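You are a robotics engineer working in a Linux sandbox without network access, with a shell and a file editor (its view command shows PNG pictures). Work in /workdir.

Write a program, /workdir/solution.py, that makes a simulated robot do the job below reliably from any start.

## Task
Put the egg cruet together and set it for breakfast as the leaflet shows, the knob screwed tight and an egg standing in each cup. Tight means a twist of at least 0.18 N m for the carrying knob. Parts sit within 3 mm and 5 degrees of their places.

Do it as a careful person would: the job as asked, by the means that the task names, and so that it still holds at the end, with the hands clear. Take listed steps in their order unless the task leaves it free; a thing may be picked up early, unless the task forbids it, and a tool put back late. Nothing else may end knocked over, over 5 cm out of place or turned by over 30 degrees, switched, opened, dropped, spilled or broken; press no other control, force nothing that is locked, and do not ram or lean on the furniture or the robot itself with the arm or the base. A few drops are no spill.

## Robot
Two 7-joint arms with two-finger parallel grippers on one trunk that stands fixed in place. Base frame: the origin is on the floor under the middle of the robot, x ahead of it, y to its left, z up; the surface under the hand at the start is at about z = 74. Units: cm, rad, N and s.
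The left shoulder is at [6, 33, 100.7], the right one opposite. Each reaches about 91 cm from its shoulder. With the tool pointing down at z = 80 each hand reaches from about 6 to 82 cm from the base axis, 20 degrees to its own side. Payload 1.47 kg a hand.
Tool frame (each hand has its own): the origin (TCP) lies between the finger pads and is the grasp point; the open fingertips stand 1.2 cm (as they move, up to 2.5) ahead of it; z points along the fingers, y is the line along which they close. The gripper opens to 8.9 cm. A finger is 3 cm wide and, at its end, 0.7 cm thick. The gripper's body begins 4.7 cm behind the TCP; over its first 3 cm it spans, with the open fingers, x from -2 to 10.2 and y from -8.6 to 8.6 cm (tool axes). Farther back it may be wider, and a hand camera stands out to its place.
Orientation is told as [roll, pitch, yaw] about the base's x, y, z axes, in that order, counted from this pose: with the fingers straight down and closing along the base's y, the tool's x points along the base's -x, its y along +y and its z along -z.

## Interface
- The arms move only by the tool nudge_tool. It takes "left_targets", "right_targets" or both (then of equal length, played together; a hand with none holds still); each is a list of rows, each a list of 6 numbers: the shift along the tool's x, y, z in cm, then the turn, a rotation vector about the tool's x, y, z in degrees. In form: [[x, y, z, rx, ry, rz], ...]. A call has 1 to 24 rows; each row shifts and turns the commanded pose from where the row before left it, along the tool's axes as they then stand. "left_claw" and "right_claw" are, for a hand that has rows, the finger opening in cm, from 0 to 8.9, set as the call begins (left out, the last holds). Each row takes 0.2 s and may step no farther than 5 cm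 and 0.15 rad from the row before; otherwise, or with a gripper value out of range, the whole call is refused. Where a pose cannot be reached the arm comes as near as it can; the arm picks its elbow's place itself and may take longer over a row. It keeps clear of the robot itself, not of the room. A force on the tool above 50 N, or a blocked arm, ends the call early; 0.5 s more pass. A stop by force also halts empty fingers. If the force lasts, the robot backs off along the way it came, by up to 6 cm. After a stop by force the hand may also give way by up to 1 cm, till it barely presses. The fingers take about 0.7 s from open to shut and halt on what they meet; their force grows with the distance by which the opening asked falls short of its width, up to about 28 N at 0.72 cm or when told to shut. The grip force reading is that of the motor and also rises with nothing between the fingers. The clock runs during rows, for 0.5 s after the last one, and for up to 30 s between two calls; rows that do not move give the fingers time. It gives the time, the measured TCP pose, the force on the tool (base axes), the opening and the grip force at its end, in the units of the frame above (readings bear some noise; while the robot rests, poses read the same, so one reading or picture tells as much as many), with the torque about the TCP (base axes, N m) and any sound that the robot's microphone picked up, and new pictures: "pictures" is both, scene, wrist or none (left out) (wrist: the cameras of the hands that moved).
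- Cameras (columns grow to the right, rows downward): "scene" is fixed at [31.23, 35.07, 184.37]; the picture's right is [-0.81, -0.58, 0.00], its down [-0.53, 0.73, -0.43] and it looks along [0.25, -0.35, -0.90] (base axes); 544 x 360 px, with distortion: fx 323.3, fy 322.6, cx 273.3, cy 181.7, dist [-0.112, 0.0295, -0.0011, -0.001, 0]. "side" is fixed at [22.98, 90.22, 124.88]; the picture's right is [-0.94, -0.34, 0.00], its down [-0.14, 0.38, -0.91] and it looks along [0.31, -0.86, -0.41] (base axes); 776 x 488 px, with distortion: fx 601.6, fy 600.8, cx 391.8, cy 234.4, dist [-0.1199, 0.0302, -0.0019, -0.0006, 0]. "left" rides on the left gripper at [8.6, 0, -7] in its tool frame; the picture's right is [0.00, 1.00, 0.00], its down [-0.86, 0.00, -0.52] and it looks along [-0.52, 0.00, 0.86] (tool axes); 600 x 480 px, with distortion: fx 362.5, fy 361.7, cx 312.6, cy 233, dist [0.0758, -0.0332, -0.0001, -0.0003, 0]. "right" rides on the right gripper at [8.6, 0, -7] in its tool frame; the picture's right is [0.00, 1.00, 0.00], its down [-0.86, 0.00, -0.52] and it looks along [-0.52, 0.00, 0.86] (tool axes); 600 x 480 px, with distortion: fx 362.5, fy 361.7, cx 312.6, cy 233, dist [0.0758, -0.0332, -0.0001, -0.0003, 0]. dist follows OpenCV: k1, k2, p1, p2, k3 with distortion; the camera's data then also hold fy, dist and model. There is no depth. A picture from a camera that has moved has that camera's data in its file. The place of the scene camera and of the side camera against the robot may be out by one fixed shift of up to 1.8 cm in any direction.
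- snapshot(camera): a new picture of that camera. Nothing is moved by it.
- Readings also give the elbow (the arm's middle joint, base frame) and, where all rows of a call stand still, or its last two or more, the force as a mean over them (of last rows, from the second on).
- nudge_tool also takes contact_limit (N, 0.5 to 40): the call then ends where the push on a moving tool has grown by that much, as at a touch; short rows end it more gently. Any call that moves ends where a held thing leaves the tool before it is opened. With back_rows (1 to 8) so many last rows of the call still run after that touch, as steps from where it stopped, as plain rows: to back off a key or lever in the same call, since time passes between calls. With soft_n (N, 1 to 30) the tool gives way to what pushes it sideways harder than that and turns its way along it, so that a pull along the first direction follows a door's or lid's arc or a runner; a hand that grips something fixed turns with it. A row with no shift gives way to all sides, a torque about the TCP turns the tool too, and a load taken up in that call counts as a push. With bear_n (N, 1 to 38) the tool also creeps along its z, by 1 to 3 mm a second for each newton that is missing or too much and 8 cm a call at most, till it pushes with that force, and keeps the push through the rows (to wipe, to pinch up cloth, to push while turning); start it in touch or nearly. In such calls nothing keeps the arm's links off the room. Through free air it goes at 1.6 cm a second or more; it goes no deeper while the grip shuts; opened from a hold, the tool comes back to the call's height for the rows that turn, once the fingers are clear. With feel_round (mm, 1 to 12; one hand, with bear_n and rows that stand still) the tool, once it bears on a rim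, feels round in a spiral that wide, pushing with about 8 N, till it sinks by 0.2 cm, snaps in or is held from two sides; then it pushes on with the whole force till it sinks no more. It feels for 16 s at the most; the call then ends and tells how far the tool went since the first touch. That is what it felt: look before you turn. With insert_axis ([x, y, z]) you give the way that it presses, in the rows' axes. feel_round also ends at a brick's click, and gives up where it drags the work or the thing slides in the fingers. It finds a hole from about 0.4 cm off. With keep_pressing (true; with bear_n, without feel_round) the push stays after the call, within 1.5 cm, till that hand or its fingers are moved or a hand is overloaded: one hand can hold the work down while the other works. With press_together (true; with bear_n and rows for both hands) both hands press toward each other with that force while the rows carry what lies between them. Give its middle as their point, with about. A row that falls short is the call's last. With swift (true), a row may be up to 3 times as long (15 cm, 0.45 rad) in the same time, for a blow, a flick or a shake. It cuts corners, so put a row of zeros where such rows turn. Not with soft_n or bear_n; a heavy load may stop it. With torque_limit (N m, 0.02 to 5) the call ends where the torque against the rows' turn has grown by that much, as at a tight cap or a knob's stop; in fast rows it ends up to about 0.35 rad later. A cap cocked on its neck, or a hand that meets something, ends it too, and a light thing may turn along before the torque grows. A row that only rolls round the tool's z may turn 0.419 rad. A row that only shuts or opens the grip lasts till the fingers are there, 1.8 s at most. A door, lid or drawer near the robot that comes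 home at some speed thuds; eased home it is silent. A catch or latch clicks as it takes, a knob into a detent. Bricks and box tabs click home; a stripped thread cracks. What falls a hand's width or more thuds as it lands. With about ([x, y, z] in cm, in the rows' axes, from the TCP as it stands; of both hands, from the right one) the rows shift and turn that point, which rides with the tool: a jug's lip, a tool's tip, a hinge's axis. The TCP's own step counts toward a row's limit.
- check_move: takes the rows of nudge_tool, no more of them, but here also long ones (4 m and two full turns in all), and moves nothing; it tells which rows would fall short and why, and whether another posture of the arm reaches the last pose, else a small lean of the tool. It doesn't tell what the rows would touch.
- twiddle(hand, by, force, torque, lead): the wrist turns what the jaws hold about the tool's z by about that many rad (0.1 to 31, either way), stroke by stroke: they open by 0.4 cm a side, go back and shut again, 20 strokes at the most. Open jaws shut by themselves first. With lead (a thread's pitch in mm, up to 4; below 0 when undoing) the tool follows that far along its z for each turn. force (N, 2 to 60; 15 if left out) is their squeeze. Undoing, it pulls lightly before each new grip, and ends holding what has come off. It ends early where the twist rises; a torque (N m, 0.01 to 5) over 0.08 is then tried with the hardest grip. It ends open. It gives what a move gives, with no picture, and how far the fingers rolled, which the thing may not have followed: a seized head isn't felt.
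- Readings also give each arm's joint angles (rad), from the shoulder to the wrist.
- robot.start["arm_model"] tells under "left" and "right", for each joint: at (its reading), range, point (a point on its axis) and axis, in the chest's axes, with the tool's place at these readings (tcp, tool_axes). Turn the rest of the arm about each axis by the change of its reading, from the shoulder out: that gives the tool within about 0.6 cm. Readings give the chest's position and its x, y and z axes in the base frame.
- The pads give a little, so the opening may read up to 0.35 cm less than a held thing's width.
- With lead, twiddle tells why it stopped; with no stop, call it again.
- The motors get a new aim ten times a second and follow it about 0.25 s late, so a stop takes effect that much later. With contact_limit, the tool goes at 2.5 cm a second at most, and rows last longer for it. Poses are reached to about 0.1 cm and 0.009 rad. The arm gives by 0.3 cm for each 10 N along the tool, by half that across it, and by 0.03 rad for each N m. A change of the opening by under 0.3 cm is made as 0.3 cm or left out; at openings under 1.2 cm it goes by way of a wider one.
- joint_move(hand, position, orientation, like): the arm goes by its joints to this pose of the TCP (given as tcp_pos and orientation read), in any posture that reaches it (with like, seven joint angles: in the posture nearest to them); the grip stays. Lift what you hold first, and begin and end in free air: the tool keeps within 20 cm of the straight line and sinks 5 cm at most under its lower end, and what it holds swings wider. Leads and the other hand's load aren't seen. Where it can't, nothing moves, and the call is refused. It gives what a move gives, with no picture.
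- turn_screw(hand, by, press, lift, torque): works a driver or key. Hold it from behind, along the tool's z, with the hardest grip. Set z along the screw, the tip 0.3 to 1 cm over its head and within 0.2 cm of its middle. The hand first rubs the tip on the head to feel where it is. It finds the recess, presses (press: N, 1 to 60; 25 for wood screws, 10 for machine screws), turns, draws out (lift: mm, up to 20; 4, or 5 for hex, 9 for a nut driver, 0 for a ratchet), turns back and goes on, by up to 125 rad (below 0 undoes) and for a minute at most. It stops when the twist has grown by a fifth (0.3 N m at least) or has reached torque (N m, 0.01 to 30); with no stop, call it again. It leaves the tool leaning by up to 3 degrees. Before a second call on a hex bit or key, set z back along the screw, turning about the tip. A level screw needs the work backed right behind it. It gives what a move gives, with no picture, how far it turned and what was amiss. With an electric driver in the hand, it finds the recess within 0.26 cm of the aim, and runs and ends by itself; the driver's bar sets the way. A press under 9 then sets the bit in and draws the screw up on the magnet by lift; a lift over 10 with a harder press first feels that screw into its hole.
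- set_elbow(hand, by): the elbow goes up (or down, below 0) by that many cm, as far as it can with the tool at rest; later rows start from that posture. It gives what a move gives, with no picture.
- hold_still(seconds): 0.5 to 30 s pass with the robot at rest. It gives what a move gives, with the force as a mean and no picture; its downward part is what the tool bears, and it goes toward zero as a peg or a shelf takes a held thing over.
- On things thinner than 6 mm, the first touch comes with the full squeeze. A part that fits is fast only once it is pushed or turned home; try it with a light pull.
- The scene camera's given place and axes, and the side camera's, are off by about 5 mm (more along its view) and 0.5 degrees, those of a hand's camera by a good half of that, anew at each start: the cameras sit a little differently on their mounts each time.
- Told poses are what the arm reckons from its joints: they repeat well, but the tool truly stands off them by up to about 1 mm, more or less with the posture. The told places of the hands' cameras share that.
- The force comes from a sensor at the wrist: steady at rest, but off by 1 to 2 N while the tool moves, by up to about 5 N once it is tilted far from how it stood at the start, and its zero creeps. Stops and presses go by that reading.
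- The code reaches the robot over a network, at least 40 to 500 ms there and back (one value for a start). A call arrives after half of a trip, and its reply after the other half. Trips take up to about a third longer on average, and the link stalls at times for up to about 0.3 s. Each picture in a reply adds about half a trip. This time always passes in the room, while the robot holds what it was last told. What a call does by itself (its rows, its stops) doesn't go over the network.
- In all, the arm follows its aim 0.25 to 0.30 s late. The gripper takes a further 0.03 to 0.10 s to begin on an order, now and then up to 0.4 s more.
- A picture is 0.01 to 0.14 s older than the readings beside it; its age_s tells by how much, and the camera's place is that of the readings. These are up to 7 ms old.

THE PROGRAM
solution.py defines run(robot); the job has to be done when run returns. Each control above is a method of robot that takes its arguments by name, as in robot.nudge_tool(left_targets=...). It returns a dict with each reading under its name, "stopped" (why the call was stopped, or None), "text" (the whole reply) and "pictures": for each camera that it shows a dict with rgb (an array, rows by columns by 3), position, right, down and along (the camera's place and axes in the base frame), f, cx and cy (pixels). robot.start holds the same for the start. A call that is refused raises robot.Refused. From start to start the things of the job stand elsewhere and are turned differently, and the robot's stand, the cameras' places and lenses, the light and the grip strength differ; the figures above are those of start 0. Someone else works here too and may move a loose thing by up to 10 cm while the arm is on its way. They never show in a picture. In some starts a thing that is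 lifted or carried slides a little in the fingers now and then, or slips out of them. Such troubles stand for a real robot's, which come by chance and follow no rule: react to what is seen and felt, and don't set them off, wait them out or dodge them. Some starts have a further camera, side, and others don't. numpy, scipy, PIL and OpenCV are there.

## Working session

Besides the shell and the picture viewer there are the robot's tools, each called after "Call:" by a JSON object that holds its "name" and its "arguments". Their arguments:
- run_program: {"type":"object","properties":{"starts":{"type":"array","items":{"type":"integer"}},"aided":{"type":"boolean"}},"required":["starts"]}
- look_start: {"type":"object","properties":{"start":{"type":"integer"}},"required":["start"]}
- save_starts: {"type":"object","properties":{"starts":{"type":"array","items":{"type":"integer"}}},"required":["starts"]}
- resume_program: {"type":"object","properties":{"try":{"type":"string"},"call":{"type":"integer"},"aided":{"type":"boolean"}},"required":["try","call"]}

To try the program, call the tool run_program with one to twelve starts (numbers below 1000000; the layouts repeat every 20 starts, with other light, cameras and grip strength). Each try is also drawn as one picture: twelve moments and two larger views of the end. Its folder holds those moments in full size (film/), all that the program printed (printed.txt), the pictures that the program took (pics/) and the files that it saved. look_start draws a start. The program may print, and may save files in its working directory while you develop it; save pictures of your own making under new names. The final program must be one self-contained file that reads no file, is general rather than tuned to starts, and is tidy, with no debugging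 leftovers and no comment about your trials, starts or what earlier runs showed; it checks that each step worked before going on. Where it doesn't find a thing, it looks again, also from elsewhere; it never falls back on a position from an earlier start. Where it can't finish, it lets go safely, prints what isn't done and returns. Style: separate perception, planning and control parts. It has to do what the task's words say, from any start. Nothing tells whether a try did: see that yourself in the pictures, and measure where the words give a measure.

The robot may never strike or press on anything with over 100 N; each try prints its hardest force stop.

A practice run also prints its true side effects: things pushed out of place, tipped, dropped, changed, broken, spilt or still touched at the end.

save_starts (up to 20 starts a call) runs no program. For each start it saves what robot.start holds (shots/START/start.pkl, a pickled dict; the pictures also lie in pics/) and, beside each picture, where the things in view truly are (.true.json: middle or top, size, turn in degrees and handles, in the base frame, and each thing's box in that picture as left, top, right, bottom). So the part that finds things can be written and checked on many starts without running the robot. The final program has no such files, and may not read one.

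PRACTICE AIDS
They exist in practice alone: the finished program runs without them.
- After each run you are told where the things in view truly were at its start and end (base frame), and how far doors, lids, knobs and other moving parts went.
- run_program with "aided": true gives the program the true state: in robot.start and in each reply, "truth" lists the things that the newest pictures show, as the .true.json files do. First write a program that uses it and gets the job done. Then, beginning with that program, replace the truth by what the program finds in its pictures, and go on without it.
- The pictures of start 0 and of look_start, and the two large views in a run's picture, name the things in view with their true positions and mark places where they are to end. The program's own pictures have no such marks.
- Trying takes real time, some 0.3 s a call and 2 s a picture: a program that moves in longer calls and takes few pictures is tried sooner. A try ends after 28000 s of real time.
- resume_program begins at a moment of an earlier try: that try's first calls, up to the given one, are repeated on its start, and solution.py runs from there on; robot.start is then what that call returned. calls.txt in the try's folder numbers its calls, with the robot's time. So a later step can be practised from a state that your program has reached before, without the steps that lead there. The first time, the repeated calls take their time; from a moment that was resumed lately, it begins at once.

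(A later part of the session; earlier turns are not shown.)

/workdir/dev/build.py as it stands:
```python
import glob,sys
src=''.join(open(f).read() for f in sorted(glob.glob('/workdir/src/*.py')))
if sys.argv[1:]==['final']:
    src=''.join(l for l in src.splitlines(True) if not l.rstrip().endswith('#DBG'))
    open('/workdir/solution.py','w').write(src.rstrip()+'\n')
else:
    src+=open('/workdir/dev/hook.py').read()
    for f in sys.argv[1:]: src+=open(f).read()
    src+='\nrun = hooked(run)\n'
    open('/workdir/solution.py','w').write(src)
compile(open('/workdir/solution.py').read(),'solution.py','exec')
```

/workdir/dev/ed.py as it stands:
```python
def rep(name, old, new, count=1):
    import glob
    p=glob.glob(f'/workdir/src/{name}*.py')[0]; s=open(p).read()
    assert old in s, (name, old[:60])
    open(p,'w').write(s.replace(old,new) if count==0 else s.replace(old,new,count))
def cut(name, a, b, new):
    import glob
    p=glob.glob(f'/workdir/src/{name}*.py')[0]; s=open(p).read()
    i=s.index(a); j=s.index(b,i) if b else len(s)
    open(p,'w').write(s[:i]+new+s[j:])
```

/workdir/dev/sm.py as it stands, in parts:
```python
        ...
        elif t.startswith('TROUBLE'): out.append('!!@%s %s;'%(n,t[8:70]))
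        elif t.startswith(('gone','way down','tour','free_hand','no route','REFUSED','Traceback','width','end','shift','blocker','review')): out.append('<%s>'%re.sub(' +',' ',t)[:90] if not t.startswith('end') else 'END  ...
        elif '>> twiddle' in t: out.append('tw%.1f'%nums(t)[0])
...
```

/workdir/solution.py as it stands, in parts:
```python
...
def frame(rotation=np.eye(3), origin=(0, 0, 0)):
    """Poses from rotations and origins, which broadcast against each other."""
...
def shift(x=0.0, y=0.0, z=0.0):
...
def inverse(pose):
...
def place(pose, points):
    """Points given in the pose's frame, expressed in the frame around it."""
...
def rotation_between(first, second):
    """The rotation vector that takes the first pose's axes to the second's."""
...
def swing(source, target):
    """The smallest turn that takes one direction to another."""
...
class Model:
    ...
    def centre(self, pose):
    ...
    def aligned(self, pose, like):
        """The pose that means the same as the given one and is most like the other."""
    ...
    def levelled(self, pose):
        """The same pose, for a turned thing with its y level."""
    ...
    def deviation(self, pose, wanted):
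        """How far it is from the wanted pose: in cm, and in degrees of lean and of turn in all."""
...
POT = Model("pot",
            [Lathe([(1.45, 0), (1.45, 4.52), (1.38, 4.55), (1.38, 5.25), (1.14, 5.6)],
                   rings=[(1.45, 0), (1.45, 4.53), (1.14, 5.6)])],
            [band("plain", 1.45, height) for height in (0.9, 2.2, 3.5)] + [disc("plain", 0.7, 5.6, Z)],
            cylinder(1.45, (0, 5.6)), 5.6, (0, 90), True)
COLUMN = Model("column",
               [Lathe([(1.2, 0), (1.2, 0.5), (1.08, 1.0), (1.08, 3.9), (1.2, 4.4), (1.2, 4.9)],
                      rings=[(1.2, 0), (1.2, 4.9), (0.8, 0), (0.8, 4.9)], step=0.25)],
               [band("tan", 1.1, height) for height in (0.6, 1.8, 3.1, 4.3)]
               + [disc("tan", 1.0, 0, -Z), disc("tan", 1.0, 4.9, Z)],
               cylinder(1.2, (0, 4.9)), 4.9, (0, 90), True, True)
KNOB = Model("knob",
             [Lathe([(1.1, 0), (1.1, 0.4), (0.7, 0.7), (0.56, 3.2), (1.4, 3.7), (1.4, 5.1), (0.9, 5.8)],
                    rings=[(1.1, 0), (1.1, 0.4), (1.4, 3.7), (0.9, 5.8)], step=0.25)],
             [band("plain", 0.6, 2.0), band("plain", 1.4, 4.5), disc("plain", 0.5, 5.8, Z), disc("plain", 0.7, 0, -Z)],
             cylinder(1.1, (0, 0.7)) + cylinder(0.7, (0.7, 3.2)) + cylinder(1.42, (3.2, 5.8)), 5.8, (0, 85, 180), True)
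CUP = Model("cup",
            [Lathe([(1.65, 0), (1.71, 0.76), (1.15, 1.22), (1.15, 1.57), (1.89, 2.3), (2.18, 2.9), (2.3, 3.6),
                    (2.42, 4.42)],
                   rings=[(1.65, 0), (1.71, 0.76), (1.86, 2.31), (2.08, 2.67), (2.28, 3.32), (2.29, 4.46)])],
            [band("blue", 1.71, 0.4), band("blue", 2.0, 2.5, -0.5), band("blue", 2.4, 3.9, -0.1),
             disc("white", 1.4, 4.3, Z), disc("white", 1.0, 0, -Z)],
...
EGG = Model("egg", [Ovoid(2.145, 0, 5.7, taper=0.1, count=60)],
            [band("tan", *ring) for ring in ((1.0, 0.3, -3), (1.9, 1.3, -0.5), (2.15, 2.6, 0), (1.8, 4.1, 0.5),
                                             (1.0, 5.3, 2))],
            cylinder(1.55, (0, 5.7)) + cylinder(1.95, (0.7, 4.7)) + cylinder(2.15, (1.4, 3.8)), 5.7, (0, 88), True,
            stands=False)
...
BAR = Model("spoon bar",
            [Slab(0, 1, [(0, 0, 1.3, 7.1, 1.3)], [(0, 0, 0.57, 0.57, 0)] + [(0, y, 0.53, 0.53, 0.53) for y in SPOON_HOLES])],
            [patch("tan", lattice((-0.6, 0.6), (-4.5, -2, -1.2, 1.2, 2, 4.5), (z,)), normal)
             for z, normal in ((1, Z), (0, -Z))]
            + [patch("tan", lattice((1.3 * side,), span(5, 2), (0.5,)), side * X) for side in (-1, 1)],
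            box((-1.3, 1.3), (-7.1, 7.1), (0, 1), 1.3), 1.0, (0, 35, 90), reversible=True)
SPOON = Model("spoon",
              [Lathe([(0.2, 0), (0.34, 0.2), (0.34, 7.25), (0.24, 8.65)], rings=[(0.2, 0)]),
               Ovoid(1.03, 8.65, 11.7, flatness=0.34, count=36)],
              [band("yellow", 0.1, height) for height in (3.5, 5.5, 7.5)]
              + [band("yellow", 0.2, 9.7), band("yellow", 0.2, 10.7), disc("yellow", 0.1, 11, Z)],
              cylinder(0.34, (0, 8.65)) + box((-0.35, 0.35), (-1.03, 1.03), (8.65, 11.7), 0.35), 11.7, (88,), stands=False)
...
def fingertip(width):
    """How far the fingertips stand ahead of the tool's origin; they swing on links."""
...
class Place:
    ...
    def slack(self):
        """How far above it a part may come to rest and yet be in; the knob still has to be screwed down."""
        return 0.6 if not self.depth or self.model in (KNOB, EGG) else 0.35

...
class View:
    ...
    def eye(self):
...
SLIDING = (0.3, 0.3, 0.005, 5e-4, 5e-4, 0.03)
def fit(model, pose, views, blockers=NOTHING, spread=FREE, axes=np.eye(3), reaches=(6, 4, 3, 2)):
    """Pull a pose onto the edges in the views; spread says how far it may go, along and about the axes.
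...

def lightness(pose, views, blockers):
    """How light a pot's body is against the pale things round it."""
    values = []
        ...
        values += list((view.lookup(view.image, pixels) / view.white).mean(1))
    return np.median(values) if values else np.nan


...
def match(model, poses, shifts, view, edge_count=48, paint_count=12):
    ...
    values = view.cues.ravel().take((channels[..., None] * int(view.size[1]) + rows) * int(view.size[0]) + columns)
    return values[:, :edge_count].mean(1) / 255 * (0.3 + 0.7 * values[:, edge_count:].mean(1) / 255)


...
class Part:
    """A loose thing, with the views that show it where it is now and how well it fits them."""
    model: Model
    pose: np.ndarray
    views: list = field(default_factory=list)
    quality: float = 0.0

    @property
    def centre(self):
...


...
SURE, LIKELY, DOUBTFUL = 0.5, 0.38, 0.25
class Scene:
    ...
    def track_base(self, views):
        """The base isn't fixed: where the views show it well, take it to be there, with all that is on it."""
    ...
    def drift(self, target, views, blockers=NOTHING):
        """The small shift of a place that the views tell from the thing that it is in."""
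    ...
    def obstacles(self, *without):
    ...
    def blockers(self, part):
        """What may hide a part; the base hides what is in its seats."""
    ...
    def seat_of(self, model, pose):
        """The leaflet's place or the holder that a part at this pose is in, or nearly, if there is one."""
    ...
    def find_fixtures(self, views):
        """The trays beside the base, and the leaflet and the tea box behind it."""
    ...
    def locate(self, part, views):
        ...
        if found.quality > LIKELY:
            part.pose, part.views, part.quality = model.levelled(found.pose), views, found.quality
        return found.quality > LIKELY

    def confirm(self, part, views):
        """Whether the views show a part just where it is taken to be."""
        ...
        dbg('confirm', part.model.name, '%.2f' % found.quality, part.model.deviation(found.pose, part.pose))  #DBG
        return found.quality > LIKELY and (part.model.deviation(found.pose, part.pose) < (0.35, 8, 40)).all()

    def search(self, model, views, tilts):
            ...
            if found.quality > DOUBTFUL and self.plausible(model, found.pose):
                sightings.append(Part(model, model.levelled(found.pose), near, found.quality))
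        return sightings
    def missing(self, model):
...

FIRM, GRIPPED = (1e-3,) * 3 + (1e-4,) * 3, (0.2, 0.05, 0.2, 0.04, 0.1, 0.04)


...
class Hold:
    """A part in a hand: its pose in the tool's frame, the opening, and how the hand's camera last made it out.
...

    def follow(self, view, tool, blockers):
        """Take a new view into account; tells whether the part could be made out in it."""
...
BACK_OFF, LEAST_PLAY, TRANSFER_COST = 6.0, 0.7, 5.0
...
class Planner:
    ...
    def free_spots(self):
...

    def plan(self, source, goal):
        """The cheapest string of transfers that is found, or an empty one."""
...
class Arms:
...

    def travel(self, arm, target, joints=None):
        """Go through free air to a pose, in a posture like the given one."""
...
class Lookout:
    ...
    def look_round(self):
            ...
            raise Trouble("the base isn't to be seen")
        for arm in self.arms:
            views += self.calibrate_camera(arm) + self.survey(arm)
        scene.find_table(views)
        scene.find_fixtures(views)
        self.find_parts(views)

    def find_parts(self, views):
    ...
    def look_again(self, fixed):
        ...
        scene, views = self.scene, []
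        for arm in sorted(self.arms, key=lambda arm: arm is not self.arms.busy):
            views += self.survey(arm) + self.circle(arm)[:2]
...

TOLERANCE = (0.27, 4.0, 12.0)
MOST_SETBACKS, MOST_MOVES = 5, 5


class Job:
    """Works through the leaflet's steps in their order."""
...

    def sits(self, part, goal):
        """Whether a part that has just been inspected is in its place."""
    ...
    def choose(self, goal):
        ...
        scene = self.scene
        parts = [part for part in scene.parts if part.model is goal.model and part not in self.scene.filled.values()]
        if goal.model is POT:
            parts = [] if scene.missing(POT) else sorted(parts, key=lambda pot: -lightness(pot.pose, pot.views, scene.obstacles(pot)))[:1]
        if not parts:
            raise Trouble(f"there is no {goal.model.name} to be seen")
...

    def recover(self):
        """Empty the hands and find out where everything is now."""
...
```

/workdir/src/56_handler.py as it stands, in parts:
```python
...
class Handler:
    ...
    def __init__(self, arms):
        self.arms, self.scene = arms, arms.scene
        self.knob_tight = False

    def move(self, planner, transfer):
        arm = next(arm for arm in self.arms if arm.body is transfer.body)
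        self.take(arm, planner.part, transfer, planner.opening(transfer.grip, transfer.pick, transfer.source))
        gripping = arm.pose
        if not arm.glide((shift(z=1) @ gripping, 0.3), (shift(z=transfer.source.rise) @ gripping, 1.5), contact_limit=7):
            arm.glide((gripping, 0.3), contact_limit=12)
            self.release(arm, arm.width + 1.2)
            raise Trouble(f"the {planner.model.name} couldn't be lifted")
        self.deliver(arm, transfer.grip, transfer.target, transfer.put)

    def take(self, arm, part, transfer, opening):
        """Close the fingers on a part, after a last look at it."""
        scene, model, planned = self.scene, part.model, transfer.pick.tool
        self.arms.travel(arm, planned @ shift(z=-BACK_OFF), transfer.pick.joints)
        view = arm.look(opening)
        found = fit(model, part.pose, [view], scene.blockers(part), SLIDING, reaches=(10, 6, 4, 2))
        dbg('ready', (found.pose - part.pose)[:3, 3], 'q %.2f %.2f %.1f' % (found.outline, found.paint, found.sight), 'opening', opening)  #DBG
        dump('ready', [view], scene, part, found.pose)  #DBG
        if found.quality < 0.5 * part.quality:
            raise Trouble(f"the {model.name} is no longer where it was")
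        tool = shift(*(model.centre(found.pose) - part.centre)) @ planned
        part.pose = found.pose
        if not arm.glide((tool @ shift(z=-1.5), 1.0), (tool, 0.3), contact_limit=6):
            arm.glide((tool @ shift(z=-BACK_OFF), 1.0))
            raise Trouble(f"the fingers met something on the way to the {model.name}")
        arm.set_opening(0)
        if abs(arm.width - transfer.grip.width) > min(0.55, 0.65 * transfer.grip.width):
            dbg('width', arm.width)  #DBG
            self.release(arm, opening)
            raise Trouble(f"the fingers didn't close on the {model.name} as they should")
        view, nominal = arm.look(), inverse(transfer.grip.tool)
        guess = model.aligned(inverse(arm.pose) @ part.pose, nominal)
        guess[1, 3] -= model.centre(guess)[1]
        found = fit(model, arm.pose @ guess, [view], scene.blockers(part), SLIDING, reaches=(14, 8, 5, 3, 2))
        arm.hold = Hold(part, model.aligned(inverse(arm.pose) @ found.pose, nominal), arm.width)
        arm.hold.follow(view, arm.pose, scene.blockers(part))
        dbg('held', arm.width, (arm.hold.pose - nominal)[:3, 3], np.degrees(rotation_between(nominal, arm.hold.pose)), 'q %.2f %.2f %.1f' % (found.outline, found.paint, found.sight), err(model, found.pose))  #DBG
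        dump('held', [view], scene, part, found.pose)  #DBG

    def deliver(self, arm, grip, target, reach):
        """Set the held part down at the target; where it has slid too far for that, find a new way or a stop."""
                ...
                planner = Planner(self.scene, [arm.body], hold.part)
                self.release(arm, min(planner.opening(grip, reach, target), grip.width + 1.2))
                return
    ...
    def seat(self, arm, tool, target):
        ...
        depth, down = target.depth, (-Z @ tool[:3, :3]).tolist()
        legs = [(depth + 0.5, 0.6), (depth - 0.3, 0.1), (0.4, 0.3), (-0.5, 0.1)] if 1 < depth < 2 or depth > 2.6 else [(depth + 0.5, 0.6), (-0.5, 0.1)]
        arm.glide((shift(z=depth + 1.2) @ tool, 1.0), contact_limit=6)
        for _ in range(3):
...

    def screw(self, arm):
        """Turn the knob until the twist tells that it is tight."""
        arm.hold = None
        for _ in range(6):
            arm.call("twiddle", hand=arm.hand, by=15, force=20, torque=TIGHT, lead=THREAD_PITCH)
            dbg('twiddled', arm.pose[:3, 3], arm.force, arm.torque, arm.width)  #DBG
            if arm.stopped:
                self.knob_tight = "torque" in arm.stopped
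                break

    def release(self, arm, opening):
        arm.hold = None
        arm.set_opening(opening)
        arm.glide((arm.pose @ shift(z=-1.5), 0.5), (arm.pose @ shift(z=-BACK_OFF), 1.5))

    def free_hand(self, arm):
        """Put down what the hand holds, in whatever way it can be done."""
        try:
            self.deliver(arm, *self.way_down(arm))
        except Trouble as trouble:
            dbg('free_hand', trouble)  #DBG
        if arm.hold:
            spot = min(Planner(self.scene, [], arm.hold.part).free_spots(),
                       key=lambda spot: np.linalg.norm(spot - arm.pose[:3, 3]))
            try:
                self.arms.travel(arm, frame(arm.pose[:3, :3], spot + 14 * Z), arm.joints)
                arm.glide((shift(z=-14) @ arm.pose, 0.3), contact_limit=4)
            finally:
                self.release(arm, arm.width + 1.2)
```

```bash
cd /workdir/dev; cat > e32.py <<'E'
from ed import *
rep('36','''FIRM, GRIPPED = (1e-3,) * 3 + (1e-4,) * 3, (0.2, 0.05, 0.2, 0.04, 0.1, 0.04)
''','''FIRM = (1e-3, 1e-3, 1e-3, 1e-4, 1e-4, 1e-4)
GRIPPED = (0.2, 0.05, 0.2, 0.04, 0.1, 0.04)
ASKEW = (0.3, 0.1, 0.3, 0.2, 0.2, 0.2)
''')
rep('36','''    def follow(self, view, tool, blockers):''','''    def size_up(self, view, tool, blockers):
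        """Find where the closing fingers have pushed the part; a spoon is too thin to tell, and stays where it was."""
        model = self.part.model
        found = fit(model, tool @ self.pose, [view], blockers, FIRM if model is SPOON else SLIDING, reaches=(14, 8, 5, 3, 2))
        dbg('held', self.width, (inverse(tool) @ found.pose - self.pose)[:3, 3], 'q %.2f %.2f %.1f' % (found.outline, found.paint, found.sight), err(model, found.pose))  #DBG
        self.pose = model.aligned(inverse(tool) @ found.pose, self.pose)
        self.follow(view, tool, blockers)

    def size_up_askew(self, view, tool, blockers):
        """Find how far a part that was taken askew has turned to lie flat on the pads."""
        model, pads = self.part.model, shift(z=fingertip(self.width) - 0.5)
        across, along = self.pose[:3, 0], self.pose[:3, 2]
        flat = swing(across, np.sign(across[1]) * Y) if model is BAR else swing(along, along * [1, 0, 1])
        turns = frame(Rotation.from_rotvec(np.outer((0, 0.33, 0.67, 1), rotation_between(np.eye(4), flat))).as_matrix())
        found = max((fit(model, guess, [view], blockers, ASKEW, tool[:3, :3], reaches=(14, 8, 5, 3, 2))
                     for guess in tool @ pads @ turns @ inverse(pads) @ self.pose), key=lambda f: f.outline)
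        dbg('askew', self.width, model.deviation(inverse(tool) @ found.pose, self.pose), 'q %.2f %.2f %.1f' % (found.outline, found.paint, found.sight), show(model, found.pose), err(model, found.pose))  #DBG
        self.pose = model.aligned(inverse(tool) @ found.pose, self.pose)
        self.follow(view, tool, blockers)

    def follow(self, view, tool, blockers):''')
cut('56','    def move(self','    def deliver(','''    def move(self, planner, transfer):
        arm, part = next(arm for arm in self.arms if arm.body is transfer.body), planner.part
        opening = planner.opening(transfer.grip, transfer.pick, transfer.source)
        self.approach(arm, part, transfer.pick, opening)
        self.close(arm, part, transfer, opening)
        if transfer.target:
            view = arm.look()
            dump('held', [view], self.scene, part, arm.pose @ arm.hold.pose)  #DBG
            arm.hold.size_up(view, arm.pose, self.scene.blockers(part))
        self.lift(arm, transfer, opening)
        if transfer.target:
            self.deliver(arm, transfer.grip, transfer.target, transfer.put)
        else:
            view = arm.look()
            dump('held', [view], self.scene, part, arm.pose @ arm.hold.pose)  #DBG
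            arm.hold.size_up_askew(view, arm.pose, self.scene.obstacles(part))
            self.free_hand(arm)

    def approach(self, arm, part, reach, opening):
        """Bring the open fingers round a part, after a last look at it."""
        model = part.model
        self.arms.travel(arm, shift(*reach.way) @ reach.tool, reach.joints)
        view = arm.look(opening)
        found = fit(model, part.pose, [view], self.scene.blockers(part), SLIDING, reaches=(10, 6, 4, 2))
        dbg('ready', (found.pose - part.pose)[:3, 3], 'q %.2f %.2f %.1f' % (found.outline, found.paint, found.sight), 'opening', opening)  #DBG
        dump('ready', [view], self.scene, part, found.pose)  #DBG
        if found.sight > 0.15:
            if found.quality < DOUBTFUL:
                raise Trouble(f"the {model.name} is no longer where it was")
        else:
            found.pose = part.pose
        tool = shift(*(model.centre(found.pose) - part.centre)) @ reach.tool
        part.pose = found.pose
        if not arm.glide((shift(*reach.way / 4) @ tool, 1.0), (tool, 0.3), contact_limit=6):
            dbg('met', (arm.pose - tool)[:3, 3], arm.force)  #DBG
            arm.glide((shift(*reach.way) @ tool, 1.0))
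            raise Trouble(f"the fingers met something on the way to the {model.name}")

    def close(self, arm, part, transfer, opening):
        """Shut the fingers; a knob that is on its stud is also unscrewed."""
        grip, model = transfer.grip, part.model
        arm.set_opening(0)
        if transfer.source.name == "knob":
            self.unscrew(arm)
        margin = min(0.55, 0.65 * grip.width)
        if not -margin < arm.width - grip.width < grip.extra + margin:
            dbg('width', arm.width)  #DBG
            self.release(arm, opening, transfer.pick.way)
            raise Trouble(f"the fingers didn't close on the {model.name} as they should")
        pose = model.aligned(inverse(arm.pose) @ part.pose, inverse(grip.tool))
        if transfer.target:
            pose[1, 3] -= model.centre(pose)[1]
        arm.hold = Hold(part, pose, arm.width)

    def lift(self, arm, transfer, opening):
        start = arm.pose
        if not arm.glide((shift(z=1) @ start, 0.3), (shift(z=transfer.source.rise) @ start, 1.5), contact_limit=7):
            name = arm.hold.part.model.name
            arm.glide((start, 0.3), contact_limit=12)
            self.release(arm, opening, transfer.pick.way)
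            raise Trouble(f"the {name} couldn't be lifted")

''')
rep('56','''        if found.sight > 0.15:
            if found.quality < DOUBTFUL:
                raise Trouble(f"the {model.name} is no longer where it was")
        else:
            found.pose = part.pose
        tool = shift(*(model.centre(found.pose) - part.centre)) @ reach.tool
        part.pose = found.pose
''','''        if found.sight > 0.15 and found.quality < DOUBTFUL:
            raise Trouble(f"the {model.name} is no longer where it was")
        pose = found.pose if found.sight > 0.15 else part.pose
        tool, part.pose = shift(*(model.centre(pose) - part.centre)) @ reach.tool, pose
''')
rep('56','''min(planner.opening(grip, reach, target), grip.width + 1.2))''','''min(planner.opening(grip, reach, target), grip.width + 1.2), reach.way)''')
rep('56','''        legs = [(depth + 0.5, 0.6), (depth - 0.3, 0.1), (0.4, 0.3), (-0.5, 0.1)] if 1 < depth < 2 or depth > 2.6 else [(depth + 0.5, 0.6), (-0.5, 0.1)]
''','''        entry = [(depth - 0.3, 0.1), (0.4, 0.3)] if depth > 1 and target.model is not EGG else []
        legs = [(depth + 0.5, 0.6)] + entry + [(-0.5 if depth else -1.0, 0.1)]
''')
rep('26','return 0.6 if not self.depth or self.model in (KNOB, EGG) else 0.35','return 1.0 if not self.depth else {KNOB: 0.6, EGG: 0.6}.get(self.model, 0.35)')
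cut('56','    def screw(','\n\n\0' if False else '','''    def screw(self, arm):
        """Turn the knob until the twist tells that it is tight."""
        arm.hold = None
        for _ in range(4):
            arm.call("twiddle", hand=arm.hand, by=15, force=20, torque=TIGHT, lead=THREAD_PITCH)
            dbg('twiddled', arm.pose[:3, 3], arm.force, arm.torque, arm.width)  #DBG
            if arm.stopped:
                self.knob_tight = "torque" in arm.stopped
                break

    def unscrew(self, arm):
        """Turn the knob back until it is free, and hold it."""
        self.knob_tight, start = False, arm.pose
        for _ in range(4):
            arm.call("twiddle", hand=arm.hand, by=-15, force=20, torque=2 * TIGHT, lead=-THREAD_PITCH)
            dbg('untwiddled', arm.pose[:3, 3], arm.force, arm.torque, arm.width)  #DBG
            if arm.stopped:
                break
        arm.glide((frame(start[:3, :3], arm.pose[:3, 3]), 1.0))
        arm.set_opening(0)

    def release(self, arm, opening, way):
        arm.hold = None
        arm.set_opening(opening)
        arm.glide((shift(*way / 4) @ arm.pose, 0.5), (shift(*way) @ arm.pose, 1.5))

    def free_hand(self, arm):
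        """Put down what the hand holds: neatly if that can be done, else by lowering it until it bears."""
        try:
            self.deliver(arm, *self.way_down(arm))
        except Trouble as trouble:
            dbg('free_hand', trouble)  #DBG
            if not arm.hold:
                raise
        if arm.hold:
            hold = arm.hold
            spot = min(Planner(self.scene, [], hold.part).free_spots(), key=lambda s: np.linalg.norm(s - arm.pose[:3, 3]))
            self.arms.travel(arm, frame(arm.pose[:3, :3], spot + 14 * Z), arm.joints)
            arm.glide((shift(z=-14) @ arm.pose, 0.3), contact_limit=4)
            hold.part.pose = arm.pose @ hold.pose
            self.release(arm, arm.width + 1.2, BACK_OFF * Z)


''')
cut('60','TOLERANCE =','class Job','''TOLERANCES = {COLUMN: (0.27, 4, 12), BAR: (0.27, 4, 12), KNOB: (0.45, 7, 12), CUP: (0.27, 4, 12), EGG: (0.3, 4.5, 12),
              POT: (0.3, 4, 12), SPOON: (0.4, 7, 14)}
MOST_SETBACKS, MOST_MOVES = 9, 7


''')
cut('60','    def sits(','    def plan(','''    def sits(self, part, goal, leeway=1.0):
        """Whether a part that has just been located is in its place; the knob also has to be tight."""
        if self.scene.seat_of(part.model, part.pose) is not goal or part.model is KNOB and not self.handler.knob_tight:
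            return False
        self.scene.track_base(part.views)
        wanted = self.scene.drift(goal, part.views) @ goal.pose
        dbg('deviation', goal.name, part.model.deviation(part.pose, wanted), part.centre - part.model.centre(wanted))  #DBG
        return (part.model.deviation(part.pose, wanted) < leeway * np.array(TOLERANCES[part.model])).all()

''')
rep('60','''        parts = [part for part in scene.parts if part.model is goal.model and part not in self.scene.filled.values()]
        if goal.model is POT:
            parts = [] if scene.missing(POT) else sorted(parts, key=lambda pot: -lightness(pot.pose, pot.views, scene.obstacles(pot)))[:1]
''','''        parts = [part for part in scene.parts if part.model is goal.model and part not in scene.filled.values()]
        if goal.model is POT:
            pots = sorted((part for part in scene.parts if part.model is POT),
                          key=lambda pot: lightness(pot.pose, pot.views, scene.obstacles(pot)))
            parts = [pots[goal.name == "salt pot"]] if len(pots) == 2 else []
''')
cut('60','    def recover(','','''    def review(self):
        """Look over the finished cruet, and strike off what isn't in its place after all."""
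        scene = self.scene
        views = [view for arm in self.arms.in_turn() for view in self.lookout.circle(arm)]
        for goal, part in list(scene.filled.items()):
            if not (self.built_in(goal) or scene.confirm(part, views, REVIEWED)
                    or self.lookout.inspect(part) and self.sits(part, goal, 1.3)):
                dbg('review strikes', goal.name)  #DBG
                del scene.filled[goal]

    def built_in(self, goal):
        """Whether what is in a place is held fast by the post or hidden under something that is in place."""
        return goal.model in (COLUMN, BAR, KNOB) or any(other.on == goal.name for other in self.scene.filled)

    def recover(self):
        """Empty the hands and find out where everything is now."""
        scene = self.scene
        for arm in self.arms:
            if arm.hold:
                self.handler.free_hand(arm)
            self.arms.draw_up(arm)
        self.lookout.look_again([part for goal, part in scene.filled.items() if self.built_in(goal)])
        scene.filled = {goal: part for goal, part in scene.filled.items()
                        if part in scene.parts and scene.seat_of(part.model, part.pose) is goal}

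    def work(self):
        """Fill the places; whatever goes wrong, look again and go on from what is found."""
        for _ in range(MOST_SETBACKS):
            try:
                self.recover() if self.lookout.surveyed else self.lookout.look_round()
                while self.open_places():
                    self.fill(self.open_places()[0])
                self.review()
                if not self.open_places():
                    return
            except Exception as trouble:
                import traceback; dbg('TROUBLE', trouble if isinstance(trouble, Trouble) else 'Traceback ' + traceback.format_exc())  #DBG
                print("setback:", trouble)

    def finish(self):
        """Leave the hands empty and clear, and tell what isn't done."""
        for arm in self.arms.in_turn():
            try:
                if arm.hold:
                    self.handler.free_hand(arm)
                self.arms.draw_up(arm)
                self.arms.park(arm)
            except Trouble as trouble:
                print(f"the {arm.hand} arm couldn't be put away: {trouble}")
        names = [goal.name for goal in self.open_places()]
        print("not done: " + ", ".join(names) if names else "the cruet is put together and set")


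def run(robot):
    job = Job(robot)
    job.work()
    job.finish()
''')
rep('60','MOST_SETBACKS, MOST_MOVES','REVIEWED = (0.3, 5, 14)\nMOST_SETBACKS, MOST_MOVES')
rep('34','def confirm(self, part, views):','def confirm(self, part, views, limits=(0.35, 8, 40)):')
rep('34','< (0.35, 8, 40)).all()','< limits).all()')
rep('52','''    def travel(''','''    def in_turn(self):
        """Both arms, the one at work first."""
        return sorted(self, key=lambda arm: arm is not self.busy)

    def travel(''')
rep('54','sorted(self.arms, key=lambda arm: arm is not self.arms.busy)','self.arms.in_turn()')
rep('54','''        self.arms, self.scene = arms, arms.scene
''','''        self.arms, self.scene = arms, arms.scene
        self.surveyed = False
''')
rep('54','''        scene.find_fixtures(views)
''','''        scene.find_fixtures(views)
        self.surveyed = True
''')
rep('54','''        for arm in self.arms:
            views += self.calibrate_camera(arm) + self.survey(arm)
''','''        for arm in self.arms:
            arm.mount = np.eye(4)
            views += self.calibrate_camera(arm) + self.survey(arm)
''')
E
python e32.py; python build.py; python - <<'E'
import subprocess
print(subprocess.run('python -m pyflakes /workdir/solution.py',shell=True,capture_output=True,text=True))
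E
sed -n '/def free_hand/,$p' ../src/56_handler.py; grep -n "def dbg" ../solution.py
```

```text
CompletedProcess(args='python -m pyflakes /workdir/solution.py', returncode=1, stdout='', stderr='
python3.13: No module named pyflakes\n')
    def free_hand(self, arm):
        """Put down what the hand holds: neatly if that can be done, else by lowering it until it bears."""
        try:
            self.deliver(arm, *self.way_down(arm))
        except Trouble as trouble:
            dbg('free_hand', trouble)  #DBG
            if not arm.hold:
                raise
        if arm.hold:
            hold = arm.hold
            spot = min(Planner(self.scene, [], hold.part).free_spots(), key=lambda s: np.linalg.norm(s - arm.pose[:3, 3]))
            self.arms.travel(arm, frame(arm.pose[:3, :3], spot + 14 * Z), arm.joints)
            arm.glide((shift(z=-14) @ arm.pose, 0.3), contact_limit=4)
            hold.part.pose = arm.pose @ hold.pose
            self.release(arm, arm.width + 1.2, BACK_OFF * Z)


2172:def dbg(*a):
```

```bash
cd /workdir/dev; cat > e33.py <<'E'
from ed import *
rep('34','''    """A loose thing, with the views that show it where it is now and how well it fits them."""
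    model: Model
    pose: np.ndarray
    views: list = field(default_factory=list)
    quality: float = 0.0
''','''    """A loose thing, with the views that last showed it, how well it fits them and, for a pot, how light it is."""
    model: Model
    pose: np.ndarray
    views: list = field(default_factory=list)
    quality: float = 0.0
    tones: list = field(default_factory=list)

    def update(self, found, views, blockers):
        self.pose, self.views, self.quality = self.model.levelled(found.pose), views, found.quality
        if self.model is POT:
            self.tones += tones(self.pose, views, blockers)
        return self
''')
rep('34','            part.pose, part.views, part.quality = model.levelled(found.pose), views, found.quality\n','            part.update(found, views, blockers)\n')
rep('34','sightings.append(Part(model, model.levelled(found.pose), near, found.quality))','sightings.append(Part(model, pose).update(found, near, blockers))')
rep('32','''def lightness(pose, views, blockers):
    """How light a pot's body is against the pale things round it."""''','''def tones(pose, views, blockers):
    """How light the spots on a pot's body are against the pale things round it."""''')
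rep('32','    return np.median(values) if values else np.nan\n','    return values\n')
rep('60','''            pots = sorted((part for part in scene.parts if part.model is POT),
                          key=lambda pot: lightness(pot.pose, pot.views, scene.obstacles(pot)))
''','''            pots = sorted((part for part in scene.parts if part.model is POT), key=lambda pot: np.median(pot.tones))
            dbg('pots', [np.median(pot.tones) for pot in pots])  #DBG
''')
s=open('sm.py').read()
s=s.replace("'shift','blocker','review')","'met','askew','review')")
open('sm.py','w').write(s)
E
python e33.py; python build.py; cat > chk.py <<'E'
"""undefined names"""
import ast,builtins,sys,symtable
src=open('/workdir/solution.py').read(); top=symtable.symtable(src,'s','exec'); G={s.get_name() for s in top.get_symbols() if s.is_assigned() or s.is_imported() or s.is_namespace()}
def walk(t):
    for s in t.get_symbols():
        if s.is_global() and s.is_referenced() and s.get_name() not in G and not hasattr(builtins,s.get_name()): print('undefined',t.get_name(),s.get_name())
    for c in t.get_children(): walk(c)
walk(top)
import re
for n in ast.walk(ast.parse(src)):
    if isinstance(n,(ast.FunctionDef,ast.ClassDef)) and len(re.findall(r'\b%s\b'%n.name,src))<2 and not n.name.startswith('__'): print('unused',n.name)
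for g in G:
    if len(re.findall(r'\b%s\b'%g,src))<2: print('unused',g)
E
python chk.py
```

```text
unused _NAMES
unused _D
unused _PICS
unused sys
```

Call:
{"name": "run_program", "arguments": {"starts": [3,4,10,16,17,6,1,11,7,9,14,19], "aided": true}}

```text
start 3: the program ran to its end; ended at 2226 s after 919 calls; force stops 1, the hardest at 50 N; side effects: none; picture: runs/018_start3/film.png
truly, at the start (base frame, cm): wooden column middle [46.5, 25.0, 76.4], turned 48.0 degrees; spoon bar middle [78.5, 43.9, 74.5], turned -89.0 degrees; egg cup middle [63.2, 45.4, 77.1], turned -67.0 degrees; boiled egg middle [49.4, -29.9, 76.8], turned 75.0 degrees; egg cup middle [62.9, 21.8, 77.1], turned 28.0 degrees; boiled egg middle [48.1, -18.6, 76.2], turned 109.0 degrees; egg cup middle [73.6, 32.9, 77.1], turned -31.0 degrees; boiled egg middle [60.6, -33.1, 77.7], turned -42.0 degrees; egg cup middle [75.5, 15.1, 76.0], turned 169.0 degrees; boiled egg middle [53.2, -39.3, 77.7], turned -58.0 degrees; egg spoon middle [73.9, -15.5, 80.7], turned -90.0 degrees; egg spoon middle [73.9, -20.0, 80.7], turned -90.0 degrees; egg spoon middle [73.9, -24.5, 80.7], turned -90.0 degrees; egg spoon middle [73.9, -29.0, 80.7], turned -90.0 degrees; salt pot middle [77.5, -29.6, 77.7], turned 95.0 degrees; pepper pot middle [69.0, -23.7, 77.7], turned 31.0 degrees
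truly, at the end (base frame, cm): wooden column middle [63.3, 2.5, 78.1], turned 58.0 degrees; spoon bar middle [63.4, 2.6, 81.1], turned -90.0 degrees; egg cup middle [58.7, -1.0, 77.1], turned 112.0 degrees; boiled egg middle [58.8, -1.0, 79.7], turned 79.0 degrees; egg cup middle [68.2, 6.2, 77.1], turned 45.0 degrees; boiled egg middle [68.2, 6.2, 79.7], turned 124.0 degrees; egg cup middle [68.2, -1.0, 77.1], turned -40.0 degrees; boiled egg middle [68.2, -1.0, 79.7], turned 131.0 degrees; egg cup middle [58.7, 6.2, 77.1], turned -154.0 degrees; boiled egg middle [58.8, 6.2, 79.7], turned -58.0 degrees; egg spoon middle [63.4, 8.5, 80.7], turned -90.0 degrees; egg spoon middle [63.5, -3.1, 80.7], turned -90.0 degrees; egg spoon middle [63.4, 5.9, 80.7], turned -91.0 degrees; egg spoon middle [63.4, -0.5, 80.7], turned -90.0 degrees; salt pot middle [63.4, 11.6, 77.7], turned 173.0 degrees; pepper pot middle [63.4, -6.5, 77.7], turned -74.0 degrees
setback: the spoon bar slipped out of the fingers
setback: the spoon bar slipped out of the fingers
the cruet is put together and set

start 4: the program ran to its end; ended at 2122 s after 826 calls; force stops 0; side effects: none; picture: runs/018_start4/film.png
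truly, at the start (base frame, cm): wooden column middle [46.9, 24.1, 76.4], turned -103.0 degrees; spoon bar middle [73.6, 42.0, 75.4], turned 87.0 degrees; egg cup middle [59.2, 41.7, 77.1], turned -88.0 degrees; boiled egg middle [48.7, -24.1, 76.8], turned 27.0 degrees; egg cup middle [65.4, 26.6, 77.1], turned 19.0 degrees; boiled egg middle [50.5, -35.1, 76.8], turned -169.0 degrees; egg cup middle [67.7, 42.0, 77.1], turned -88.0 degrees; boiled egg middle [60.6, -14.0, 77.7], turned -157.0 degrees; egg cup middle [67.9, 33.5, 77.1], turned -88.0 degrees; boiled egg middle [69.1, -25.5, 77.7], turned 171.0 degrees; egg spoon middle [73.9, -15.5, 80.7], turned -90.0 degrees; egg spoon middle [73.9, -20.0, 80.7], turned -90.0 degrees; egg spoon middle [73.9, -24.5, 80.7], turned -90.0 degrees; egg spoon middle [73.9, -29.0, 80.7], turned -90.0 degrees; salt pot middle [58.9, -38.6, 77.7], turned 136.0 degrees; pepper pot middle [81.8, -31.1, 75.4], turned 89.0 degrees
truly, at the end (base frame, cm): wooden column middle [63.1, 2.6, 78.1], turned -96.0 degrees; spoon bar middle [63.2, 2.5, 81.1], turned -90.0 degrees; egg cup middle [67.9, -1.0, 77.1], turned 74.0 degrees; boiled egg middle [58.5, 6.2, 79.7], turned 11.0 degrees; egg cup middle [58.5, 6.2, 77.1], turned 22.0 degrees; boiled egg middle [58.4, -1.0, 79.7], turned -174.0 degrees; egg cup middle [67.8, 6.1, 77.1], turned -97.0 degrees; boiled egg middle [67.8, -1.0, 79.7], turned -8.0 degrees; egg cup middle [58.4, -1.0, 77.1], turned 78.0 degrees; boiled egg middle [67.8, 6.2, 79.7], turned 173.0 degrees; egg spoon middle [63.2, 8.5, 80.7], turned -93.0 degrees; egg spoon middle [63.3, -3.3, 80.7], turned -89.0 degrees; egg spoon middle [63.2, 5.8, 80.7], turned -90.0 degrees; egg spoon middle [63.3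, -0.7, 80.7], turned -90.0 degrees; salt pot middle [63.0, 11.6, 77.7], turned -147.0 degrees; pepper pot middle [63.2, -6.4, 77.7], turned 107.0 degrees
setback: the spoon slipped out of the fingers
the cruet is put together and set

start 10: the program did not end by itself; ended at 239 s after 118 calls; force stops 0; side effects: cruet column is still touched; picture: runs/018_start10/film.png
truly, at the start (base frame, cm): wooden column middle [40.7, 31.4, 76.4], turned -19.0 degrees; spoon bar middle [72.4, 48.6, 75.2], turned -88.0 degrees; egg cup middle [53.1, 57.5, 76.0], turned 172.0 degrees; boiled egg middle [41.4, -22.5, 76.2], turned 60.0 degrees; egg cup middle [54.1, 39.2, 77.1], turned -167.0 degrees; boiled egg middle [44.5, 1.9, 76.8], turned 179.0 degrees; egg cup middle [61.2, 45.2, 77.1], turned -168.0 degrees; boiled egg middle [60.3, -5.9, 77.7], turned 35.0 degrees; egg cup middle [62.0, 33.5, 77.1], turned 91.0 degrees; boiled egg middle [60.7, -18.1, 77.7], turned 178.0 degrees; egg spoon middle [65.2, -5.2, 80.7], turned -85.0 degrees; egg spoon middle [65.6, -9.6, 80.7], turned -85.0 degrees; egg spoon middle [66.0, -14.1, 80.7], turned -85.0 degrees; egg spoon middle [66.4, -18.6, 80.7], turned -85.0 degrees; salt pot middle [63.7, -24.3, 77.7], turned -37.0 degrees; pepper pot middle [64.3, -33.2, 75.4], turned -177.0 degrees
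truly, at the end (base frame, cm): wooden column middle [58.3, 12.5, 80.7], turned -11.0 degrees; spoon bar middle [72.4, 48.6, 75.2], turned -88.0 degrees; egg cup middle [53.1, 57.5, 76.0], turned 172.0 degrees; boiled egg middle [41.4, -22.5, 76.2], turned 60.0 degrees; egg cup middle [54.1, 39.2, 77.1], turned -167.0 degrees; boiled egg middle [44.5, 1.9, 76.8], turned 179.0 degrees; egg cup middle [61.2, 45.2, 77.1], turned -168.0 degrees; boiled egg middle [60.3, -5.9, 77.7], turned 35.0 degrees; egg cup middle [62.0, 33.5, 77.1], turned 91.0 degrees; boiled egg middle [60.7, -18.1, 77.7], turned 178.0 degrees; egg spoon middle [65.2, -5.2, 80.7], turned -85.0 degrees; egg spoon middle [65.6, -9.6, 80.7], turned -85.0 degrees; egg spoon middle [66.0, -14.1, 80.7], turned -85.0 degrees; egg spoon middle [66.4, -18.6, 80.7], turned -85.0 degrees; salt pot middle [63.7, -24.3, 77.7], turned -37.0 degrees; pepper pot middle [64.3, -33.2, 75.4], turned -177.0 degrees

start 16: the program did not end by itself; ended at 196 s after 107 calls; force stops 0; side effects: none; picture: runs/018_start16/film.png
truly, at the start (base frame, cm): wooden column middle [43.0, 21.0, 76.4], turned -161.0 degrees; spoon bar middle [76.9, 34.6, 75.4], turned -88.0 degrees; egg cup middle [59.4, 41.5, 77.1], turned 141.0 degrees; boiled egg middle [50.1, -8.2, 76.8], turned 29.0 degrees; egg cup middle [70.2, 21.7, 77.1], turned -76.0 degrees; boiled egg middle [47.9, -27.5, 76.2], turned 67.0 degrees; egg cup middle [61.7, 21.5, 77.1], turned -168.0 degrees; boiled egg middle [73.9, -9.7, 76.1], turned 168.0 degrees; egg cup middle [60.3, 30.9, 77.1], turned -132.0 degrees; boiled egg middle [59.6, -13.7, 77.7], turned -29.0 degrees; egg spoon middle [73.9, -15.5, 80.7],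 turned -90.0 degrees; egg spoon middle [73.9, -20.0, 80.7], turned -90.0 degrees; egg spoon middle [73.9, -24.5, 80.7], turned -90.0 degrees; egg spoon middle [73.9, -29.0, 80.7], turned -90.0 degrees; salt pot middle [53.0, -44.5, 75.5], turned -2.0 degrees; pepper pot middle [81.2, -29.0, 75.5], turned 88.0 degrees
truly, at the end (base frame, cm): wooden column middle [63.4, 2.5, 78.1], turned -143.0 degrees; spoon bar middle [76.9, 34.6, 75.4], turned -88.0 degrees; egg cup middle [59.4, 41.5, 77.1], turned 141.0 degrees; boiled egg middle [50.1, -8.2, 76.8], turned 29.0 degrees; egg cup middle [70.2, 21.7, 77.1], turned -76.0 degrees; boiled egg middle [47.9, -27.5, 76.2], turned 67.0 degrees; egg cup middle [61.7, 21.5, 77.1], turned -168.0 degrees; boiled egg middle [73.9, -9.7, 76.1], turned 168.0 degrees; egg cup middle [60.3, 30.9, 77.1], turned -132.0 degrees; boiled egg middle [59.6, -13.7, 77.7], turned -29.0 degrees; egg spoon middle [73.9, -15.5, 80.7], turned -90.0 degrees; egg spoon middle [73.9, -20.0, 80.7], turned -90.0 degrees; egg spoon middle [73.9, -24.5, 80.7], turned -90.0 degrees; egg spoon middle [73.9, -29.0, 80.7], turned -90.0 degrees; salt pot middle [53.0, -44.5, 75.5], turned -2.0 degrees; pepper pot middle [81.2, -29.0, 75.5], turned 88.0 degrees

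start 17: the simulator could not run this start; take another

start 6: the program ran to its end; ended at 2748 s after 1218 calls; force stops 1, the hardest at 50 N; side effects: none; picture: runs/018_start6/film.png
truly, at the start (base frame, cm): wooden column middle [48.9, 28.4, 75.2], turned -91.0 degrees; spoon bar middle [77.0, 40.5, 75.4], turned 37.0 degrees; egg cup middle [57.4, 45.0, 77.1], turned -90.0 degrees; boiled egg middle [49.3, -21.6, 76.8], turned 2.0 degrees; egg cup middle [64.8, 26.8, 77.1], turned -170.0 degrees; boiled egg middle [49.4, -5.4, 76.8], turned 118.0 degrees; egg cup middle [65.9, 45.0, 77.1], turned -90.0 degrees; boiled egg middle [63.8, -16.3, 77.7], turned 153.0 degrees; egg cup middle [65.9, 36.5, 77.1], turned -90.0 degrees; boiled egg middle [71.8, -20.2, 77.5], turned -97.0 degrees; egg spoon middle [75.7, -9.4, 80.7], turned -92.0 degrees; egg spoon middle [75.6, -13.9, 80.7], turned -92.0 degrees; egg spoon middle [75.4, -18.4, 80.7], turned -92.0 degrees; egg spoon middle [75.2, -22.9, 80.7], turned -92.0 degrees; salt pot middle [64.7, -29.2, 77.7], turned -16.0 degrees; pepper pot middle [75.5, -31.9, 77.7], turned -137.0 degrees
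truly, at the end (base frame, cm): wooden column middle [63.4, 7.5, 78.1], turned -47.0 degrees; spoon bar middle [63.4, 7.5, 81.1], turned 90.0 degrees; egg cup middle [58.7, 3.9, 77.1], turned 73.0 degrees; boiled egg middle [58.7, 3.9, 79.7], turned -4.0 degrees; egg cup middle [68.1, 11.1, 77.1], turned -149.0 degrees; boiled egg middle [68.2, 3.9, 79.7], turned 147.0 degrees; egg cup middle [68.2, 4.0, 77.1], turned -100.0 degrees; boiled egg middle [68.1, 11.1, 79.7], turned 16.0 degrees; egg cup middle [58.8, 11.2, 77.1], turned -109.0 degrees; boiled egg middle [58.8, 11.2, 79.7], turned -111.0 degrees; egg spoon middle [63.5, 13.4, 80.7], turned 92.0 degrees; egg spoon middle [63.5, 1.6, 80.7], turned -90.0 degrees; egg spoon middle [63.5, 10.6, 80.7], turned -90.0 degrees; egg spoon middle [63.5, 4.2, 80.7], turned -89.0 degrees; salt pot middle [63.4, 16.6, 77.7], turned -56.0 degrees; pepper pot middle [63.4, -1.5, 77.7], turned -3.0 degrees
setback: the egg doesn't go into its place
setback: the spoon is not where it was
setback: the egg doesn't go into its place
setback: the spoon couldn't be lifted
the cruet is put together and set

start 1: the program ran to its end; ended at 1983 s after 843 calls; force stops 0; side effects: none; picture: runs/018_start1/film.png
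truly, at the start (base frame, cm): wooden column middle [47.3, 27.9, 76.4], turned -55.0 degrees; spoon bar middle [77.8, 37.3, 75.4], turned 62.0 degrees; egg cup middle [59.4, 43.5, 77.1], turned -159.0 degrees; boiled egg middle [57.4, -17.0, 77.9], turned -90.0 degrees; egg cup middle [65.2, 20.6, 77.1], turned 151.0 degrees; boiled egg middle [48.6, -16.1, 76.8], turned 30.0 degrees; egg cup middle [66.4, 40.9, 77.1], turned -93.0 degrees; boiled egg middle [69.1, -17.7, 77.7], turned 171.0 degrees; egg cup middle [58.0, 31.5, 77.1], turned 134.0 degrees; boiled egg middle [75.9, -38.1, 77.7], turned 136.0 degrees; egg spoon middle [73.9, -15.5, 80.7], turned -90.0 degrees; egg spoon middle [73.9, -20.0, 80.7], turned -90.0 degrees; egg spoon middle [73.9, -24.5, 80.7], turned -90.0 degrees; egg spoon middle [73.9, -29.0, 80.7], turned -90.0 degrees; salt pot middle [57.3, -39.2, 77.7], turned 20.0 degrees; pepper pot middle [64.2, -35.2, 77.7], turned -132.0 degrees
truly, at the end (base frame, cm): wooden column middle [63.4, 2.6, 78.1], turned -59.0 degrees; spoon bar middle [63.4, 2.6, 81.1], turned -90.0 degrees; egg cup middle [58.6, -1.0, 77.1], turned -16.0 degrees; boiled egg middle [68.2, 6.1, 79.7], turned -29.0 degrees; egg cup middle [68.2, -1.0, 77.1], turned 172.0 degrees; boiled egg middle [68.2, -1.0, 79.7], turned 171.0 degrees; egg cup middle [68.2, 6.1, 77.1], turned -105.0 degrees; boiled egg middle [58.6, -1.0, 79.7], turned -178.0 degrees; egg cup middle [58.7, 6.1, 77.1], turned 15.0 degrees; boiled egg middle [58.7, 6.2, 79.7], turned 165.0 degrees; egg spoon middle [63.4, 8.4, 80.7], turned -92.0 degrees; egg spoon middle [63.3, -3.2, 80.7], turned -90.0 degrees; egg spoon middle [63.3, 5.9, 80.7], turned -90.0 degrees; egg spoon middle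 [63.4, -0.7, 80.7], turned -90.0 degrees; salt pot middle [63.4, 11.6, 77.7], turned 102.0 degrees; pepper pot middle [63.4, -6.5, 77.7], turned 137.0 degrees
setback: the fingers didn't close on the cup as they should
setback: the cup slipped out of the fingers
the cruet is put together and set

start 11: the simulator could not run this start; take another

start 7: the simulator could not run this start; take another

start 9: the simulator could not run this start; take another

start 14: the program ran to its end; ended at 2111 s after 794 calls; force stops 0; side effects: none; picture: runs/018_start14/film.png
truly, at the start (base frame, cm): wooden column middle [43.8, 42.0, 76.4], turned 158.0 degrees; spoon bar middle [72.0, 31.9, 75.4], turned -150.0 degrees; egg cup middle [77.6, 43.8, 76.0], turned -46.0 degrees; boiled egg middle [45.3, -32.1, 76.8], turned -84.0 degrees; egg cup middle [57.5, 28.2, 77.1], turned 42.0 degrees; boiled egg middle [42.7, -24.9, 76.1], turned 85.0 degrees; egg cup middle [53.7, 36.3, 77.1], turned 86.0 degrees; boiled egg middle [59.1, -10.6, 76.8], turned -147.0 degrees; egg cup middle [57.3, 18.9, 77.1], turned -91.0 degrees; boiled egg middle [60.4, -25.0, 77.9], turned -90.0 degrees; egg spoon middle [68.9, -15.5, 80.7], turned -90.0 degrees; egg spoon middle [68.9, -20.0, 80.7], turned -90.0 degrees; egg spoon middle [68.9, -24.5, 80.7], turned -90.0 degrees; egg spoon middle [68.9, -29.0, 80.7], turned -90.0 degrees; salt pot middle [71.1, -38.6, 77.7], turned 98.0 degrees; pepper pot middle [54.0, -38.7, 77.7], turned -27.0 degrees
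truly, at the end (base frame, cm): wooden column middle [58.3, 2.5, 78.1], turned 147.0 degrees; spoon bar middle [58.4, 2.5, 81.1], turned 89.0 degrees; egg cup middle [53.8, 6.1, 77.1], turned -30.0 degrees; boiled egg middle [63.2, -1.1, 79.7], turned -82.0 degrees; egg cup middle [63.2, -1.1, 77.1], turned 31.0 degrees; boiled egg middle [53.7, -1.1, 79.7], turned -61.0 degrees; egg cup middle [53.7, -1.1, 77.1], turned -101.0 degrees; boiled egg middle [53.7, 6.1, 79.7], turned 88.0 degrees; egg cup middle [63.2, 6.1, 77.1], turned -72.0 degrees; boiled egg middle [63.2, 6.1, 79.7], turned -110.0 degrees; egg spoon middle [58.5, -0.6, 80.7], turned -91.0 degrees; egg spoon middle [58.6, 5.7, 80.7], turned -91.0 degrees; egg spoon middle [58.3, -3.2, 80.7], turned -91.0 degrees; egg spoon middle [58.5, 8.5, 80.7], turned 90.0 degrees; salt pot middle [58.4, 11.6, 77.7], turned -170.0 degrees; pepper pot middle [58.4, -6.5, 77.7], turned -104.0 degrees
setback: the egg doesn't go into its place
the cruet is put together and set

start 19: the simulator could not run this start; take another
```

```bash
cd /workdir; ls -d runs/018*; for s in 10 16 17; do echo == $s; ls runs/018_start$s | grep -v pkl | tr '\n' ' '; tail -3 runs/018_start$s/printed.txt; tail -2 runs/018_start$s/log.txt | cut -c1-200; done 2>&1; free -m; df -h /workdir | tail -1; du -sh runs; dmesg 2>/dev/null | tail -5; cat /sys/fs/cgroup/memory.events /sys/fs/cgroup/memory.max /sys/fs/cgroup/memory.peak 2>/dev/null
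```

```text
runs/018_start1
runs/018_start10
runs/018_start11
runs/018_start14
runs/018_start16
runs/018_start17
runs/018_start19
runs/018_start3
runs/018_start4
runs/018_start6
runs/018_start7
runs/018_start9
== 10
calls.txt film film.png log.txt pics printed.txt solution.py [116 231 38] aim ERR [ 0.16 -0.01  0.07] truth tilt 0
[116 231 38] drift base [-0.03 -0.01  0.  ] q 0.98 0.90
== 16
calls.txt film film.png log.txt pics printed.txt solution.py [100 184 23] deviation column [0.08 0.08 0.08] [ 0.08  0.   -0.  ]
[107 196 24] locate spoon bar [77.07 34.73 75.18] t0 h-129 q 0.75 1.00 2.0 ERR [ 0.17  0.13 -0.22] truth tilt 0
== 17
log.txt pics printed.txt solution.py [140 312 44] ready [ 0.16 -0.2  -0.  ] q 0.45 1.00 1.0 opening 5.20
[143 320 44] held 2.85 [-0.16  0.13 -0.08] q 0.45 1.00 0.9 
               total        used        free      shared  buff/cache   available
Mem:            3984         363        2891          13         958        3621
Swap:              0           0           0
/dev/vda        252G  4.8G   77G   6% /
3.3G	runs
```

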